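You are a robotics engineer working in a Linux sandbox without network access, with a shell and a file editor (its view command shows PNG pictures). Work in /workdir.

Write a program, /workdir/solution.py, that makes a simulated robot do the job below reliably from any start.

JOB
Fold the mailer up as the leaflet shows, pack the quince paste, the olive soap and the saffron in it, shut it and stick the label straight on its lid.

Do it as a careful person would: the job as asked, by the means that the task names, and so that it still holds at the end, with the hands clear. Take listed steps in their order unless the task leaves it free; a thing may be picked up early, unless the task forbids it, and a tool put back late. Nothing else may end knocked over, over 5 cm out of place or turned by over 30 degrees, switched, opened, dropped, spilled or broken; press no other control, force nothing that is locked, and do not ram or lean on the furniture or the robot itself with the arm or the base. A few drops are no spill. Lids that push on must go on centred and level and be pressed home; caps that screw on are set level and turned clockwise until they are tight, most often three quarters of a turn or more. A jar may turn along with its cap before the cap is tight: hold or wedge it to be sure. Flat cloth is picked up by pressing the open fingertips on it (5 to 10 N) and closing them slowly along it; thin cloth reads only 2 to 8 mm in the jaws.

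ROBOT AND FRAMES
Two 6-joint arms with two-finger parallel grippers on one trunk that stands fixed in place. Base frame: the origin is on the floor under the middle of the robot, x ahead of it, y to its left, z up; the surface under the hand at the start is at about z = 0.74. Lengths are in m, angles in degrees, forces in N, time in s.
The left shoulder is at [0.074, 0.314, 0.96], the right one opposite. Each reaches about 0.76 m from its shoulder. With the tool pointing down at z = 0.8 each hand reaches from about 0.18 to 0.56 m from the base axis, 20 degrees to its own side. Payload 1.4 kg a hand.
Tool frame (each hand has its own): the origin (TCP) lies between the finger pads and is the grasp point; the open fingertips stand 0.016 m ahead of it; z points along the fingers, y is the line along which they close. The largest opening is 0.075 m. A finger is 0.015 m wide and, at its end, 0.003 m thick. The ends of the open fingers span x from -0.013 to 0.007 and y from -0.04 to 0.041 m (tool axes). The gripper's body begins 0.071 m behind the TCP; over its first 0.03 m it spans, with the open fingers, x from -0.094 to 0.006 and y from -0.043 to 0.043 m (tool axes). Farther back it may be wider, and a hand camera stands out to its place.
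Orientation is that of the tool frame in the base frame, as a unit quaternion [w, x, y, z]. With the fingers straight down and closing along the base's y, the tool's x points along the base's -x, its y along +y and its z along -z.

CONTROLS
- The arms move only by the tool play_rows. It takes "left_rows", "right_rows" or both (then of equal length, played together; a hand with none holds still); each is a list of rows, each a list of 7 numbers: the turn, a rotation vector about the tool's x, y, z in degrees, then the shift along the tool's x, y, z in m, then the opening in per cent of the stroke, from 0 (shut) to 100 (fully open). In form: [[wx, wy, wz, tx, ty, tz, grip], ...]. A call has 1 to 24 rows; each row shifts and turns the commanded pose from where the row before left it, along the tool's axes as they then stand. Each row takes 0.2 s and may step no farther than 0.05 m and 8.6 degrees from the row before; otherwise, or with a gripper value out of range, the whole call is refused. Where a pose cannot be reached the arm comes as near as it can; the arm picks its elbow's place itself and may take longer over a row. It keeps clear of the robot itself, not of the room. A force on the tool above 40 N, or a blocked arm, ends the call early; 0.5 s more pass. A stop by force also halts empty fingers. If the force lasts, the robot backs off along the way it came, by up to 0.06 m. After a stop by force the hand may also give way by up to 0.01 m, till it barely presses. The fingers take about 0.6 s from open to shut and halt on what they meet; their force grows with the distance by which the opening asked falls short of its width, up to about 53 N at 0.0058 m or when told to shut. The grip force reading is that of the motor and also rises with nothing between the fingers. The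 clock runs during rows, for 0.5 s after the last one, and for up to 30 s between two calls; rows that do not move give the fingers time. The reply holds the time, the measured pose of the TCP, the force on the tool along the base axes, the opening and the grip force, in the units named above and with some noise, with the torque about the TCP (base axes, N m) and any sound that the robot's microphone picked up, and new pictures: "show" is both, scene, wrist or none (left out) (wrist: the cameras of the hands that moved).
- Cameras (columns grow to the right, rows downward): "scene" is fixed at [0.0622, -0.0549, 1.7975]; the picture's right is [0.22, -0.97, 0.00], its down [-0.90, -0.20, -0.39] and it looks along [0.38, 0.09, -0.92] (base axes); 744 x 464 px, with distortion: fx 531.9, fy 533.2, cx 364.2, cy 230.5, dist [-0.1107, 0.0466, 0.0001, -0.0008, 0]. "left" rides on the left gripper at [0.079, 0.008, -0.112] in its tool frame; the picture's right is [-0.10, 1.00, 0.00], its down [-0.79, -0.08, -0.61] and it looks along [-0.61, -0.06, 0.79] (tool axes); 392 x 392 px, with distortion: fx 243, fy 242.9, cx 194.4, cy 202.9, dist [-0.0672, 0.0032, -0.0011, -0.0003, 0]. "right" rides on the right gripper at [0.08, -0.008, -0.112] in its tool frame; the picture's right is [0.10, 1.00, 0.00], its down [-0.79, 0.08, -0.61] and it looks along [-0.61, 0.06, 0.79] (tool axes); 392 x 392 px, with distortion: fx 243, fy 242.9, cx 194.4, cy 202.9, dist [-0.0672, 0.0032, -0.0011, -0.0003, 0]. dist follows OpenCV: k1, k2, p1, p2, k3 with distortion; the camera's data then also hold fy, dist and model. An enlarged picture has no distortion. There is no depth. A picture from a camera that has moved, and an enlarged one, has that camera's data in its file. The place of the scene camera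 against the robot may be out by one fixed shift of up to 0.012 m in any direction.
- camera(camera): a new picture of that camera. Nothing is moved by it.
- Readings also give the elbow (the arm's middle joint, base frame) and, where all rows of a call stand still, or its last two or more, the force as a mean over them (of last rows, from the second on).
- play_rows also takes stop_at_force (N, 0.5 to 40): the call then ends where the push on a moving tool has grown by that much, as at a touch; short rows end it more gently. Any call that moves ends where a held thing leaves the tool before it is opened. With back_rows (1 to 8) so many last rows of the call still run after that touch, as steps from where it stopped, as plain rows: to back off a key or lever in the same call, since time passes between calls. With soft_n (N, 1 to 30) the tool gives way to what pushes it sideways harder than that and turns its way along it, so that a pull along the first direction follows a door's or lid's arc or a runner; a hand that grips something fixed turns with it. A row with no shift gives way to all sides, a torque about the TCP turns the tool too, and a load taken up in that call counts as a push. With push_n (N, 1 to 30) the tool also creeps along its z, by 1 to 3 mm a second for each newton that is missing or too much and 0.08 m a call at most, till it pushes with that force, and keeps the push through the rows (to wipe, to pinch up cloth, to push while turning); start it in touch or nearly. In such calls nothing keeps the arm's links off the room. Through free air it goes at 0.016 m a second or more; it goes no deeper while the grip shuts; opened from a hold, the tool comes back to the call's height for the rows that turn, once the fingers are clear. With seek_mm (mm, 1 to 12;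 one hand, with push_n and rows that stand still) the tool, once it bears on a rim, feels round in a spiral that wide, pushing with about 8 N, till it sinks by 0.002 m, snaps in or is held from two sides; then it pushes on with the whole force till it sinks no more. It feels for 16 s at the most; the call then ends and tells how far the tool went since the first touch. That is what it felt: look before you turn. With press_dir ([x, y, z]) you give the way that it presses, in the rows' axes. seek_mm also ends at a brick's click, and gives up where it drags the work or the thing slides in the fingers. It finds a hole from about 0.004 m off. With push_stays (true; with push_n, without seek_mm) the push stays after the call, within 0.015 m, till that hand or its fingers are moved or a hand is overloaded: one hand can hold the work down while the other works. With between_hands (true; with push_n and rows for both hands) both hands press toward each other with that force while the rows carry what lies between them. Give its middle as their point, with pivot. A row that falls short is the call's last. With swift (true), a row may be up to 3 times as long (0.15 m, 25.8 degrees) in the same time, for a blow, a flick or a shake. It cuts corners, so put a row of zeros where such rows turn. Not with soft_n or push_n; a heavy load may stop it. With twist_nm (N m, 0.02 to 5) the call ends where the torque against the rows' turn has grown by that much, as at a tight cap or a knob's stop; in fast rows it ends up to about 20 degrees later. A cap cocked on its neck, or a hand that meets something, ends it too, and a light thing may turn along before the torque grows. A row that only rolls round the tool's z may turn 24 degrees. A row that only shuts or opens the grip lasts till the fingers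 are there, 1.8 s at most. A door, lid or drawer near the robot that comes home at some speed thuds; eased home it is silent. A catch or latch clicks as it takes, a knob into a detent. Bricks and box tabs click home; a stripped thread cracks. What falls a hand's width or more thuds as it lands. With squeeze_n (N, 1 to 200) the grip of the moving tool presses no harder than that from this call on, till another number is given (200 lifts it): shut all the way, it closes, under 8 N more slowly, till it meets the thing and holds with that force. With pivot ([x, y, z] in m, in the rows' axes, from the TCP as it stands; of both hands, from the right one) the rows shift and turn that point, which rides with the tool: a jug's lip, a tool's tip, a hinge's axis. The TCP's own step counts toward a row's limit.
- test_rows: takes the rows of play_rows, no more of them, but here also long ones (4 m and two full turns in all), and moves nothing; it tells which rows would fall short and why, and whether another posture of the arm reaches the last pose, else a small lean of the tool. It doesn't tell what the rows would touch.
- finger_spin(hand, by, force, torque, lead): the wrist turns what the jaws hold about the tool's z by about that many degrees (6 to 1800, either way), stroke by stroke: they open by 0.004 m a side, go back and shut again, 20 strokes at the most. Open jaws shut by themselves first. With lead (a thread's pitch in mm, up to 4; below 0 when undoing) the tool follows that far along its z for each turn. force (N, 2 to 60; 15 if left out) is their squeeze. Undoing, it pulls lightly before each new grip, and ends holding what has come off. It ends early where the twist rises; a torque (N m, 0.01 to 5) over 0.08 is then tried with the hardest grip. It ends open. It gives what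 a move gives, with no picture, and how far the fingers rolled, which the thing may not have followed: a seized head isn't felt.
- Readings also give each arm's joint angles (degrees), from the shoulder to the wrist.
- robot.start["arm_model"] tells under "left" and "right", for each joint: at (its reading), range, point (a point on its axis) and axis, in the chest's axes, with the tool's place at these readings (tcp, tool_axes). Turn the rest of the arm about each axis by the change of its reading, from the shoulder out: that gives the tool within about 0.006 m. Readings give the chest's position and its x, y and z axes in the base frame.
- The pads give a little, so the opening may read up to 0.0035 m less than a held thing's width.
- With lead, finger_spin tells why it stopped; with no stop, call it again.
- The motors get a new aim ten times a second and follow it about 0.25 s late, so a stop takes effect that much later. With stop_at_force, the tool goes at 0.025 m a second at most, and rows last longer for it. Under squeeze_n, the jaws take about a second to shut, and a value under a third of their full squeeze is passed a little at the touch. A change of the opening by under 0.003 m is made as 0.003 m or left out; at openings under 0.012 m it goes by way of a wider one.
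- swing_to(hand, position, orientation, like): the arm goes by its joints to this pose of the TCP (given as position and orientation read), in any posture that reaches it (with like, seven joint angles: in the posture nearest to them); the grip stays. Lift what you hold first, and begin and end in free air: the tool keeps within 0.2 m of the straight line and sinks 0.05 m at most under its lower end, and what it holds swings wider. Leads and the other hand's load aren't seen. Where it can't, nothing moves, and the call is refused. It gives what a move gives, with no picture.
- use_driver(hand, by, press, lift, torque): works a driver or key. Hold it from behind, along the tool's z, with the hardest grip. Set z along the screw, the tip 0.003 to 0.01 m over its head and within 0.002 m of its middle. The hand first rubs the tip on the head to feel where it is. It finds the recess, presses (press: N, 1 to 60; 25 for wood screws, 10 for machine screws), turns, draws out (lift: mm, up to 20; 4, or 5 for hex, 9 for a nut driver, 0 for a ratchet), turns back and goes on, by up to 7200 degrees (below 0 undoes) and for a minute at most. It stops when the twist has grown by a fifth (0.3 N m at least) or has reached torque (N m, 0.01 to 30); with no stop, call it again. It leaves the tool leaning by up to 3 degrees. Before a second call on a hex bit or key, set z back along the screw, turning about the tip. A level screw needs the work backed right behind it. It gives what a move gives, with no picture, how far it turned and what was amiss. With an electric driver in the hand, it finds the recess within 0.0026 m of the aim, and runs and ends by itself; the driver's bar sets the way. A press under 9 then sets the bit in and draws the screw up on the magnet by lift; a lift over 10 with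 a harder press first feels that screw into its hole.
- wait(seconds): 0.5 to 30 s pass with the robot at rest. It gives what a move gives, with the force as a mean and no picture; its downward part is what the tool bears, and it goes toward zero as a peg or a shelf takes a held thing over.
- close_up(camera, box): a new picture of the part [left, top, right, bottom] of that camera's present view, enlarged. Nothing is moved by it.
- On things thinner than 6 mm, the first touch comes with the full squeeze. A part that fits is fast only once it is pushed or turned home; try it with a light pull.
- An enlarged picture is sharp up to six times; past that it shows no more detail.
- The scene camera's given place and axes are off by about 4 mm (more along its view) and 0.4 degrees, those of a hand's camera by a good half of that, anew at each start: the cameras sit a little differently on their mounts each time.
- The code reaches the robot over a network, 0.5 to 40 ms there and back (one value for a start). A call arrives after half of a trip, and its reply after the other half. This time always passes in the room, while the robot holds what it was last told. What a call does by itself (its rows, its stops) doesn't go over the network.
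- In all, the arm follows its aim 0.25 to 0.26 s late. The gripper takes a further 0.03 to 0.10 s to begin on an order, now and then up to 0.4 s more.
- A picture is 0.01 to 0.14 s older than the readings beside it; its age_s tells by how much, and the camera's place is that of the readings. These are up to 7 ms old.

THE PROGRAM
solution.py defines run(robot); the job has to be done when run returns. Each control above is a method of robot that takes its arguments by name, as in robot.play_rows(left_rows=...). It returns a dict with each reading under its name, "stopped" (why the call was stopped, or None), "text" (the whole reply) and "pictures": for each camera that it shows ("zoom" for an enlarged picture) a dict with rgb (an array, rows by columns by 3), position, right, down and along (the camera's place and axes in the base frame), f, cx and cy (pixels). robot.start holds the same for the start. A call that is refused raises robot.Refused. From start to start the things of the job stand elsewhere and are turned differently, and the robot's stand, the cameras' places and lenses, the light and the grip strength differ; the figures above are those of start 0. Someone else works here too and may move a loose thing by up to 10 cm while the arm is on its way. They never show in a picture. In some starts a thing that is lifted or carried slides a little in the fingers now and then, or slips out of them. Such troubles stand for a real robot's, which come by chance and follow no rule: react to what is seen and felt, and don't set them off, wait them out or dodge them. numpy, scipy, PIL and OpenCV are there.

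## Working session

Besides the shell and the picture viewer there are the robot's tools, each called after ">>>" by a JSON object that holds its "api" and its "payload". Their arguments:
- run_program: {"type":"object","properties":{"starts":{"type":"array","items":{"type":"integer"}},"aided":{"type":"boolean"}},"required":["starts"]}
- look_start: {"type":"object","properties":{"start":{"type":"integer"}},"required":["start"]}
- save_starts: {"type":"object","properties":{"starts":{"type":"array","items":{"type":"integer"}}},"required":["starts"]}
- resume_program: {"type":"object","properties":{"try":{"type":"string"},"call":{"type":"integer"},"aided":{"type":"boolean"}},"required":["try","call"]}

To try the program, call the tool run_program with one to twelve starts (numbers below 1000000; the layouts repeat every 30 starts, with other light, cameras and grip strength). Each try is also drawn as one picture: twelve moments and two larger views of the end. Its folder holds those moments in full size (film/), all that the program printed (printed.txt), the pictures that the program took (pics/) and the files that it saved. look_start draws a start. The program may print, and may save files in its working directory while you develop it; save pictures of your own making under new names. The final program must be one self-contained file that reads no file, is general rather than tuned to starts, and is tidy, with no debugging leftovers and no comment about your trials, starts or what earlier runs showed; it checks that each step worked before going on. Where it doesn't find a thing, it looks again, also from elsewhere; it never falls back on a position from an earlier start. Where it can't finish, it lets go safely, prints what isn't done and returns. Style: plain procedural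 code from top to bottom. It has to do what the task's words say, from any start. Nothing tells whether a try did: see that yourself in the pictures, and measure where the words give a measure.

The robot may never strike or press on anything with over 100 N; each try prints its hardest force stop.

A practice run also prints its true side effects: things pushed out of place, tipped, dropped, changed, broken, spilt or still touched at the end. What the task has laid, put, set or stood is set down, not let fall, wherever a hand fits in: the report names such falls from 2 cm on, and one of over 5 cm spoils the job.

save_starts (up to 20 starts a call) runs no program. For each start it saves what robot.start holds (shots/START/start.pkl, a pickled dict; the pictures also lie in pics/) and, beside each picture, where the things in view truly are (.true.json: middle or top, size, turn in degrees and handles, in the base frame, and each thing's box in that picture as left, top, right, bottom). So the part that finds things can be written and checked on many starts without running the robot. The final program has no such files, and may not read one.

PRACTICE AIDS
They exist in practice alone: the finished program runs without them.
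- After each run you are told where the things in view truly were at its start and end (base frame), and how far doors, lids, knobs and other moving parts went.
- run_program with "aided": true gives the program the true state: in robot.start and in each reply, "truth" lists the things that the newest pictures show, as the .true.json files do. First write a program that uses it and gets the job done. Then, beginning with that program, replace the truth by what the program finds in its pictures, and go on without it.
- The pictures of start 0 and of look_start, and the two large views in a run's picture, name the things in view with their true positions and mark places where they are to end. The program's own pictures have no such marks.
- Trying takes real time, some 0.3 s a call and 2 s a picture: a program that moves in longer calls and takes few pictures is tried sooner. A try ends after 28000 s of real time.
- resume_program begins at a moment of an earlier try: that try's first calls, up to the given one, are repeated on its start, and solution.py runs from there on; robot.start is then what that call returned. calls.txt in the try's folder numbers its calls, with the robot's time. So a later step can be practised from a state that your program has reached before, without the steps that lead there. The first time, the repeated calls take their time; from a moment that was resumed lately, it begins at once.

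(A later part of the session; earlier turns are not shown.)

View /tmp/z.png

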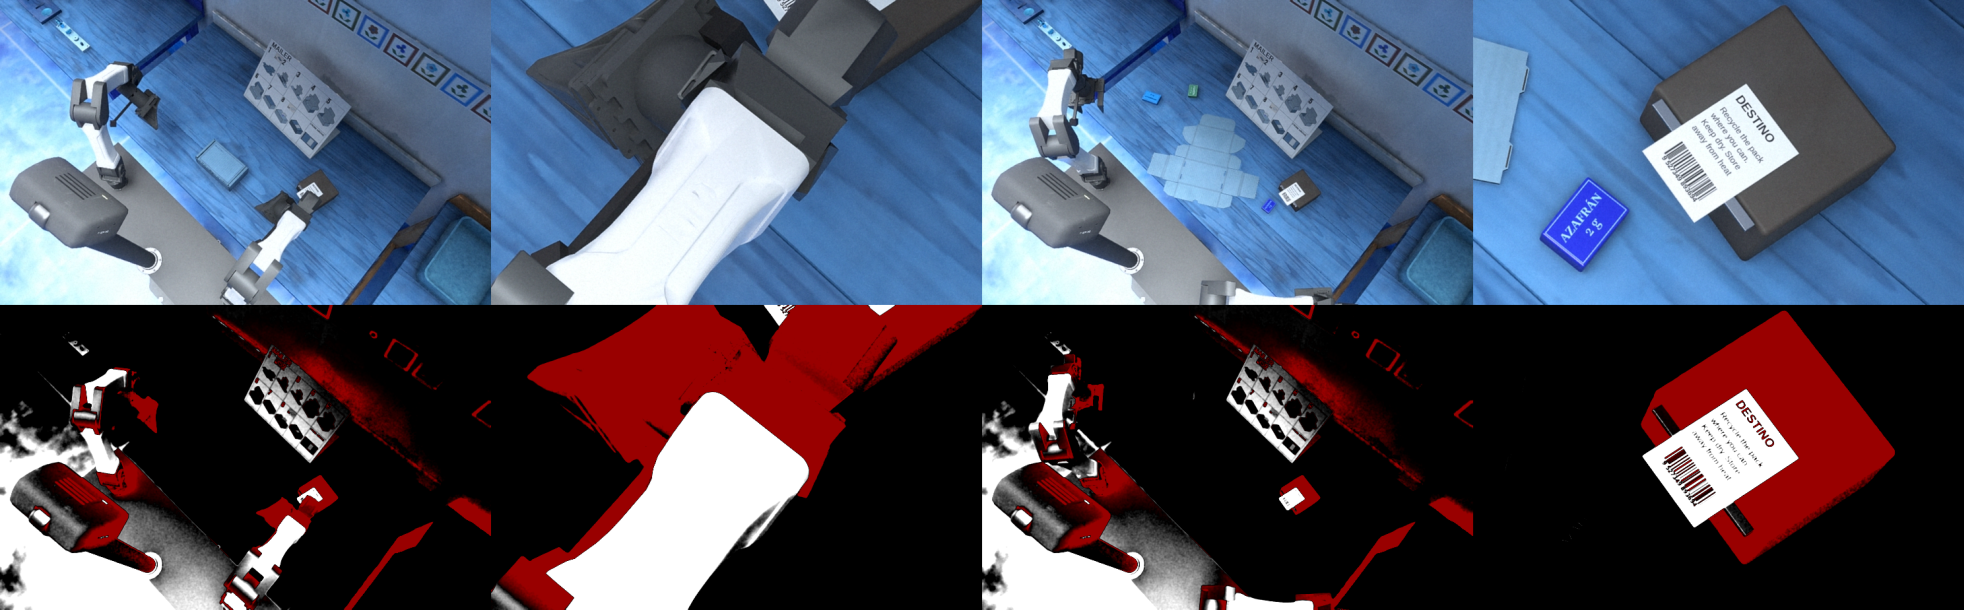

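```bash
cd /workdir; wc -l src/*.py; cat src/1_geometry.py src/2_motion.py
```

```text
  204 src/1_geometry.py
  328 src/2_motion.py
  383 src/3_vision.py
  151 src/4_fit.py
  227 src/5_goods.py
  433 src/6_fold.py
  216 src/7_close.py
   61 src/8_run.py
 2003 total
"""Folds a card mailer, packs three cartons into it, shuts it and sticks a label on its lid.

Poses are 4x4 matrices in the base frame. A hand's pose is that of its fingers' ends, with the tool's axes.
The mailer's frame lies in the middle of its floor: X to its right, Y towards its lid, Z up.
"""
import itertools
import re

import cv2
import numpy as np
from scipy.optimize import least_squares
from scipy.spatial.transform import Rotation

TABLE = 0.74
CARD = 0.003
STROKE = 0.075
HANDS = ("left", "right")
OTHER = {"left": "right", "right": "left"}
SIGN = {"left": -1, "right": 1}
X, Y, UP = np.eye(3)
S = {}


class Trouble(Exception):
    """A step did not go as it should."""


class Slip(Trouble):
    """What a hand carried has left it."""


def require(condition, complaint):
    if not condition:
        raise Trouble(complaint)


# ---------------------------------------------------------------- geometry

def unit(v):
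    return np.asarray(v, float) / (np.linalg.norm(v) + 1e-12)


def rot(axis, degrees):
    return cv2.Rodrigues(unit(axis) * np.radians(degrees))[0]


def rotvec(R):
    return np.degrees(Rotation.from_matrix(R).as_rotvec())


def cos_sin(degrees):
    return np.cos(np.radians(degrees)), np.sin(np.radians(degrees))


def frame(R, p):
    T = np.eye(4)
    T[:3, :3], T[:3, 3] = R, p
    return T


def shift(p):
    return frame(np.eye(3), p)


def hinge(point, axis, degrees):
    R = rot(axis, degrees)
    return frame(R, point - R @ point)


def apply(T, points):
    return np.asarray(points, float) @ T[:3, :3].T + T[:3, 3]


def level(x, y, yaw, z=TABLE + CARD / 2):
    return frame(rot(UP, yaw), [x, y, z])


def yaw_of(T):
    return np.degrees(np.arctan2(T[1, 0], T[0, 0]))


def apart(a, b):
    """Distance and angle between two poses."""
    return np.linalg.norm(b[:3, 3] - a[:3, 3]), np.linalg.norm(rotvec(a[:3, :3].T @ b[:3, :3]))


def between(a, b, n):
    turn = rotvec(a[:3, :3].T @ b[:3, :3])
    return [frame(a[:3, :3] @ rot(turn, t * np.linalg.norm(turn)), a[:3, 3] + t * (b[:3, 3] - a[:3, 3]))
            for t in np.arange(1, n + 1) / n]


def raised(T, height):
    return shift(height * UP) @ T


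def backed(T, distance):
    return T @ shift([0, 0, -distance])


def tool_axes(pointing, camera):
    """Tool axes with the fingers along `pointing` and the camera's side towards `camera`."""
    z = unit(pointing)
    x = unit(camera - z * (z @ camera))
    return np.column_stack([x, np.cross(z, x), z])


def corners(size):
    """Corners of a block that stands on the origin."""
    return np.array(list(itertools.product((-0.5, 0.5), (-0.5, 0.5), (0, 1)))) * size


def distance_to(T, size, points):
    """How near the points come to a block that stands at T."""
    local = apply(np.linalg.inv(T), points) - size[2] / 2 * UP
    return np.linalg.norm(np.maximum(np.abs(local) - np.divide(size, 2), 0), axis=-1).min()


def rim(T, size):
    """Points round the foot of a block that stands at T."""
    return apply(T, border(corners(size)[[0, 4, 6, 2], :2], 0.01)[0])


# ---------------------------------------------------------------- the things

SIZES = {"olive soap": (0.06, 0.04, 0.018), "quince paste": (0.075, 0.048, 0.018), "saffron": (0.052, 0.036, 0.017),
         "label": (0.056, 0.084, 0.0002), "feeder": (0.12, 0.118, 0.076)}
CARTONS = ("olive soap", "quince paste", "saffron")


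def mailer_panels():
    """For each panel its parent, a point on its crease, the crease's axis and its outline in the flat blank."""
    def mirrored(half):
        return half + [(-x, y) for x, y in half[::-1]]
    panels = {
        "base": (None, None, None, mirrored([(.0932, -.054), (.0932, .054)])),
        "front": ("base", -.054 * Y, -X,
                  mirrored([(.004, -.1085), (.009, -.1122), (.0107, -.1183), (.09, -.1183), (.09, -.054)])),
        "back": ("base", .054 * Y, X, mirrored([(.09, .054), (.09, .119)])),
        "lid": ("back", .119 * Y, X, mirrored([(.0824, .119), (.0824, .2237)])),
        "tuck": ("lid", .2237 * Y, X,
                 mirrored([(.0772, .2237), (.0772, .2605), (.074, .2716), (.0658, .2795), (.0547, .2826)]))}
    ear = [(.09, .0575), (.135, .0575), (.139, .0614), (.139, .1013), (.1144, .1155), (.09, .117)]
    wing = [(.0824, .1215), (.0946, .1234), (.107, .13), (.119, .141), (.129, .153), (.1377, .1657), (.1377, .1973),
            (.0824, .2167)]
    outer = [(.0932, -.054), (.0985, -.0555), (.158, -.0555), (.158, .0555), (.0985, .0555), (.0932, .054)]
    top = [(.158, -.0515), (.1652, -.0512), (.1652, .0512), (.158, .0515)]
    inner = [(.1652, -.0512), (.227, -.048), (.227, .048), (.1652, .0512)]
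    for side, s in SIGN.items():
        for name, parent, x, outline in (
                ("front ear", "front", .0897, [(x, -y) for x, y in ear[::-1]]), ("back ear", "back", .0897, ear),
                ("wing", "lid", .082, wing), ("outer", "base", .0932, outer), ("top", f"{side} outer", .1582, top),
                ("inner", f"{side} top", .1652, inner)):
            panels[f"{side} {name}"] = (parent, s * x * X, -s * Y, [(s * x, y) for x, y in outline[::s]])
    return panels


PANELS = mailer_panels()


def panel_frames(angles):
    """Where the flat blank's frame lies for each panel, in the mailer's frame, with the creases at these angles."""
    frames = {"base": np.eye(4)}
    for name, (parent, point, axis, _) in PANELS.items():
        if parent:
            frames[name] = frames[parent] @ hinge(point, axis, angles.get(name, 0.0))
    return frames


def border(outline, step):
    """Points along an outline, with their outward normals."""
    outline = np.c_[outline, np.zeros(len(outline))]
    points, normals = [], []
    for a, b in zip(outline, np.roll(outline, -1, 0)):
        n = max(1, round(np.linalg.norm(b - a) / step))
        points += [a + t * (b - a) for t in (np.arange(n) + 0.5) / n]
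        normals += [np.cross(unit(b - a), UP)] * n
    return np.array(points), np.array(normals)


def within(name, point):
    return cv2.pointPolygonTest(np.float32(PANELS[name][3]), (float(point[0]), float(point[1])), False) >= 0


def cut_edge():
    """Points on the upper side of the flat blank's cut edge, with their outward normals."""
    points, normals = map(np.vstack, zip(*(border(panel[3], 0.005) for panel in PANELS.values())))
    free = [not any(within(name, p + d * n) for name in PANELS for d in (0.001, 0.005)) for p, n in zip(points, normals)]
    return points[free] + CARD / 2 * UP, normals[free]


OUTLINE, OUTWARD = cut_edge()


def blank_mask(yaw, half, cell):
    """The flat blank on a square grid whose columns run along x and rows along y."""
    n = round(half / cell)
    mask = np.zeros((2 * n + 1, 2 * n + 1), np.uint8)
    for panel in PANELS.values():
        outline = np.array(panel[3]) @ rot(UP, yaw)[:2, :2].T / cell + n
        cv2.fillPoly(mask, [np.int32(np.round(outline * 16))], 1, shift=4)
    return mask


# ---------------------------------------------------------------- the arms

JOINTS = [0, 1, 3, 4, 5, 6]
TIP = shift([0, 0, 0.016])
SINK = -0.0015 * UP
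STIFFNESS = np.radians([80.0, 80.0, 80.0, 10.0, 10.0, 10.0])  # of the servos, N m a degree
FLEX = np.array([0.05, 0.05, 0.06, 0.45, 0.9, 0.5])  # give behind the encoders, degrees a N m
LAG = np.array([0.25, 1.0, 0.55, 0.6, 0.5, 0.45])  # degrees that friction holds a joint back
SAG = np.array([0.0, 0.14, 0.08, 0.0, 0.0, 0.0])
MASSES = np.array([0, 1.3, 1.0, 0.4, 0.4, 0.7])
MOST_GIVE = 0.08
MOST_TRIM = 3.0
NO_FORCE = np.zeros(3)


def read_pose(hand):
    w, x, y, z = S["reply"][hand + "_orientation"]
    return frame(Rotation.from_quat([x, y, z, w]).as_matrix(), S["reply"][hand + "_position"])


def read_joints(hand):
    return np.array(S["reply"][hand + "_joint angles"])[JOINTS]


def opening(hand):
    return S["reply"][hand + "_opening"]


def begin(robot):
    """Sets up what is known of the arms. `errors` holds joint zeros, base shift and the camera's mount."""
    S.clear()
    S.update(robot=robot, reply=robot.start, M=np.eye(4), angles={}, things={}, card={}, held=None, load=None,
             clicks=0, latched=[])
    S["scene"] = {**robot.start["pictures"]["scene"], "correction": np.eye(4)}
    chest = np.array(robot.start["chest position"])
    for hand in HANDS:
        model = robot.start["arm_model"][hand]
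        S[hand] = dict(
            zero=np.array(model["at"])[JOINTS], range=np.array(model["range"])[JOINTS].T,
            points=np.array(model["point"])[JOINTS] + chest, axes=np.array([unit(model["axis"][j]) for j in JOINTS]),
            tool=frame(Rotation.from_matrix(np.array(model["tool_axes"]).T).as_matrix(), model["tcp"] + chest),
            errors=np.zeros(15), contact=np.zeros(3), way=np.zeros(6), gap=STROKE, sightings=[])
        start_afresh(hand)


def start_afresh(hand):
    """Takes the measured pose for the commanded one."""
    S[hand].update(command=read_pose(hand), sent=read_joints(hand), push=NO_FORCE)
    S[hand]["aim"] = joints(hand)


def settle(hand):
    """Makes the measured pose the commanded one, for the robot too."""
    S[hand]["command"], reading = read_pose(hand), S["reply"]
    call("swing_to", hand=hand, position=list(reading[hand + "_position"]), orientation=list(reading[hand + "_orientation"]),
         like=list(reading[hand + "_joint angles"]))


def call(name, **arguments):
    try:
        reply = getattr(S["robot"], name)(**arguments)
    except S["robot"].Refused as refusal:
        raise Trouble(f"{name} was refused: {refusal}")
    if "left_position" in reply:
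        S["reply"] = reply
        S["clicks"] += any("heard" in line and "click" in line for line in reply["text"].splitlines())
    return reply


def chain(hand, q):
    """The TCP's pose, the joints' points and the joints' axes at the joint angles q."""
    arm, T, points, axes = S[hand], np.eye(4), [], []
    for point, axis, turn in zip(arm["points"], arm["axes"], q - arm["zero"]):
        points.append(apply(T, point))
        axes.append(T[:3, :3] @ axis)
        T = T @ hinge(point, axis, turn)
    return T @ arm["tool"], np.array(points), np.array(axes)


def torques(hand, q, push, weight=0.0):
    """Joint torques from what the fingers push against and from the arm's weight."""
    T, points, axes = chain(hand, q)
    centres = np.array([points[0], points[1:3].mean(0), points[2:4].mean(0), *points[3:5], apply(T, [-0.03, 0, -0.1])])
    moments = np.cumsum((MASSES[:, None] * centres)[::-1], 0)[::-1] - np.cumsum(MASSES[::-1])[::-1, None] * points
    levers = apply(T @ TIP, S[hand]["contact"]) - points
    return (axes * (np.cross(moments, -9.8 * weight * UP) - np.cross(levers, push))).sum(1)


def joints(hand):
    """The joints' true angles."""
    q = read_joints(hand)
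    return q + S[hand]["errors"][:6] + FLEX * torques(hand, q, S[hand]["push"], 1.0)


def tip_at(hand, q):
    return shift(S[hand]["errors"][6:9] + SINK) @ chain(hand, q)[0] @ TIP


def pose(hand):
    return tip_at(hand, joints(hand))


def aimed(hand):
    return tip_at(hand, S[hand]["aim"])


def limits(hand):
    """The joints' usable range, short of their stops and of a stretched elbow."""
    low, high = S[hand]["range"] + S[hand]["errors"][:6]
    return low + [2, 2, 20, 2, 2, 2], high - 2


def solve_joints(hand, T, q):
    """Joint angles near q for the pose T and by how much they miss it; at a joint's limit the attitude gives way."""
    low, high = limits(hand)
    goal, tried = shift(-S[hand]["errors"][6:9] - SINK) @ T, []
    for _ in range(50):
        now, points, axes = chain(hand, q)
        now = now @ TIP
        error = np.r_[goal[:3, 3] - now[:3, 3], np.radians(rotvec(goal[:3, :3] @ now[:3, :3].T))]
        tried.append((q, np.linalg.norm(error[:3]) / 0.003 + np.degrees(np.linalg.norm(error[3:])) / 10))
        J = np.vstack([np.cross(axes, now[:3, 3] - points).T, axes.T])
        step = np.linalg.lstsq(np.vstack([J, 0.01 * np.eye(6)]), np.r_[error, np.zeros(6)], rcond=None)[0]
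        stuck = ((q <= low) & (step < 0)) | ((q >= high) & (step > 0))
        if stuck.any():
            weights = np.repeat([1, 0.02], 3)
            J = np.vstack([weights[:, None] * J * ~stuck, 0.002 * np.eye(6)])
            step = np.linalg.lstsq(J, np.r_[weights * error, np.zeros(6)], rcond=None)[0]
        if np.abs(step).max() < 1e-4:
            break
        q = np.clip(q + np.degrees(step) * min(1, 0.4 / np.abs(step).max()), low, high)
    return min(tried, key=lambda result: result[1])


def best_joints(hand, T):
    """As solve_joints, in whichever posture reaches T; a miss under 1 is near enough."""
    tried = []
    for roll in (0, -80, 80):
        tried.append(solve_joints(hand, T, np.array([30.0 * SIGN[hand], 40, 85, 30, 90, roll])))
        if tried[-1][1] < 0.1:
            break
    return min(tried, key=lambda result: result[1])


def track(hand, way, step, turn):
    """Rows of (joints, force, gap) along straight lines through a pose, or a list of poses.

    A pose may come in a tuple with the force to push with there (in the mailer's frame) and the jaws' gap.
    """
    q, T, force, gap, rows = S[hand]["aim"], aimed(hand), S[hand]["push"], S[hand]["gap"], []
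    for stop in way if isinstance(way, list) else [way]:
        goal, push, *wanted = stop if isinstance(stop, tuple) else (stop, NO_FORCE)
        push, wanted = S["M"][:3, :3] @ push, wanted[0] if wanted else gap
        distance, angle = apart(T, goal)
        n = int(np.ceil(max(distance / step, angle / turn, np.linalg.norm(push - force) / 7, 1e-6)))
        for t, P in zip(np.arange(1, n + 1) / n, between(T, goal, n)):
            q, miss = solve_joints(hand, P, q)
            require(miss < 1, f"the {hand} hand can't reach")
            f = force + t * (push - force)
            give = apart(chain(hand, q - torques(hand, q, f) / STIFFNESS)[0], chain(hand, q)[0])[0]
            rows.append((q, f * min(1, MOST_GIVE / (give + 1e-9)), gap + t * (wanted - gap)))
        T, force, gap = goal, push, wanted
    return rows


def by_joints(hand, way):
    """Rows of (joints, force, gap) that turn all joints evenly from pose to pose."""
    start, rows = S[hand]["aim"], []
    for T in way if isinstance(way, list) else [way]:
        goal, miss = best_joints(hand, T)
        require(miss < 1, f"the {hand} hand can't reach")
        poses = [tip_at(hand, q) for q in np.linspace(start, goal, 9)]
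        n = 8 * np.max([np.divide(apart(a, b), (0.04, 7.5)) for a, b in zip(poses, poses[1:])])
        n = int(max(n, np.abs(goal - start).max() / 8)) + 1
        rows += [(q, NO_FORCE, S[hand]["gap"]) for q in np.linspace(start, goal, n + 1)[1:]]
        start = goal
    return rows


def next_row(hand, q, force, gap):
    """The row that brings the soft arm to q while it pushes with that force."""
    arm = S[hand]
    sent = q - arm["errors"][:6] - FLEX * torques(hand, q, force, 1.0) - torques(hand, q, force) / STIFFNESS
    arm["way"] = np.clip(arm["way"] + (sent - arm["sent"]) / 0.15, -1, 1)
    target = np.clip(sent - SAG + LAG * arm["way"], arm["range"][0] + 1.2, arm["range"][1] - 1.2)
    move = np.linalg.inv(arm["command"]) @ chain(hand, target)[0]
    turn, offset = rotvec(move[:3, :3]), move[:3, 3]
    turn, offset = unit(turn) * min(np.linalg.norm(turn), 8.5), unit(offset) * min(np.linalg.norm(offset), 0.049)
    arm.update(command=arm["command"] @ frame(rot(turn, np.linalg.norm(turn)), offset), aim=q, push=force, sent=sent,
               gap=gap)
    return [float(v) for v in (*turn, *offset, np.clip(100 * gap / STROKE, 0, 100))]


def missing_force(hand):
    """The further push that would bring the fingers to where they are aimed."""
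    levers = np.array([torques(hand, S[hand]["aim"], direction) for direction in np.eye(3)])
    return np.linalg.solve(levers * np.radians(1 / STIFFNESS) @ levers.T, (aimed(hand) - pose(hand))[:3, 3])


def drive(paths, hold=0, feel=None, **options):
    """Plays the hands' rows together, and the last of them `hold` more times.

    The forces are eased where the robot would take them for a block or for a move against its own body.
    The hand named by `feel` goes a few rows at a time and trims its force so as to stay on its way.
    """
    total, done, ease = max(map(len, paths.values())) + hold, 0, 1.0
    trim = dict.fromkeys(paths, NO_FORCE)
    while done < total:
        span, before = range(done, min(done + (3 if feel else 24), total)), {hand: dict(S[hand]) for hand in paths}
        rows = {hand + "_rows": [next_row(hand, q, ease * (force + trim[hand]), gap)
                                 for q, force, gap in (path[min(k, len(path) - 1)] for k in span)]
                for hand, path in paths.items()}
        verdict = call("test_rows", **rows)["text"]
        if "fall short" in verdict:
            for hand in paths:
                S[hand].update(before[hand])
            ease -= 0.15
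            require(ease > 0.3, verdict)
            continue
        reply = call("play_rows", **rows, **options)
        stopped, done = reply["stopped"] or "", span.stop
        on_course = all(apart(pose(hand), aimed(hand))[0] < 0.02 for hand in paths)
        if "held thing" in stopped and S["load"] not in paths or "blocked" in stopped and on_course and ease > 0.6:
            done = span.start + int(re.search(r"row (\d+)", stopped).group(1)) - 1
            total, ease = total + 2, ease - 0.15 * ("blocked" in stopped)
            for hand in HANDS:
                S[hand]["command"] = read_pose(hand)
                if hand not in paths and S[hand]["push"].any():
                    drive({hand: [(S[hand]["aim"], S[hand]["push"], S[hand]["gap"])]}, hold=2)
        elif stopped:
            for hand in HANDS:
                start_afresh(hand)
            raise (Slip if "held thing" in stopped else Trouble)(stopped)
        elif short := re.search(r"out of reach.*?row (\d+)", reply["text"]):
            done, total, ease = span.start + int(short.group(1)), total + 2, ease - 0.15
            for hand in paths:
                settle(hand)
            require(ease > 0.5, "a move fell short")
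        elif feel:
            wanted = trim[feel] + 0.7 * missing_force(feel)
            trim[feel] = unit(wanted) * min(np.linalg.norm(wanted), MOST_TRIM)


def allowed(hand, way, gap):
    """Whether the robot finds that the hand can go through these poses without meeting its body."""
    qs = [q - S[hand]["errors"][:6] for q, _, _ in by_joints(hand, way)]
    poses = [S[hand]["command"], *(chain(hand, q)[0] for q in qs[::-(len(qs) // 24 + 1)][::-1])]
    moves = [np.linalg.inv(a) @ b for a, b in zip(poses, poses[1:])]
    rows = [[float(v) for v in (*rotvec(move[:3, :3]), *move[:3, 3], 100 * gap / STROKE)] for move in moves]
    return "fall short" not in call("test_rows", **{hand + "_rows": rows})["text"]


def go(hand, way, other=None, gap=None, step=0.008, turn=5.0, **options):
    """Moves a hand, and the other one along with it if it has a way too, in straight lines."""
    if gap is not None:
        S[hand]["gap"] = gap
    ways = {hand: way, OTHER[hand]: other}
    drive({h: track(h, w, step, turn) for h, w in ways.items() if w is not None}, **options)


def fly(hand, way, other=None, gap=None, **options):
    """As go, but through free air and by the joints; a gap is for both hands."""
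    ways = {h: w for h, w in ((hand, way), (OTHER[hand], other)) if w is not None}
    for h in ways if gap is not None else ():
        S[h]["gap"] = gap
    drive({h: by_joints(h, w) for h, w in ways.items()}, **options)


def pause(seconds):
    call("wait", seconds=seconds)


def at(point, pointing, camera):
    """A hand's pose given in the mailer's frame."""
    return S["M"] @ frame(tool_axes(pointing, np.asarray(camera, float)), point)


def shifted(T, offset):
    return shift(S["M"][:3, :3] @ offset) @ T


def finger(T, x=0.0, y=0.0):
    """The hand's pose that puts the point (x, y) of the fingers' ends at T."""
    return T @ shift([-x, -y, 0])


def resting(T):
    """The hand's pose that puts the lowest corner of the shut fingers at T."""
    return finger(T, 0.006 if T[2, 0] < 0 else -0.008, -0.003 * np.sign(T[2, 1]))


def turned(T, point, axis, degrees):
    """T turned about a line given in the mailer's frame."""
    return hinge(apply(S["M"], point), S["M"][:3, :3] @ axis, degrees) @ T


def fingertip(hand):
    """Where the hand touches, in the mailer's frame."""
    return apply(np.linalg.inv(S["M"]) @ pose(hand), S[hand]["contact"])


def shoulder(hand):
    return S[hand]["points"][0] * [1, 1, 0]


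def nearer_hand(T):
    return "left" if T[1, 3] > 0.05 else "right"


def parked(hand):
    s = SIGN[hand]
    return frame(tool_axes([0.1, -0.15 * s, -1], np.array([-1, s, 0])), [0.22, -0.48 * s, 0.97])


def park():
    fly("left", parked("left"), parked("right"), gap=STROKE, hold=1)


def standby(hand):
    """A pose beside the mailer from which the hand's camera sees it."""
    s = SIGN[hand]
    return frame(tool_axes([0.2 - 0.1 * s, 1.05 * s, -1], -X), S["M"][:3, 3] + [0.015 * s - 0.085, -0.235 * s, 0.17])


def stand_by():
    fly("left", standby("left"), standby("right"), gap=0.0, hold=1)
```

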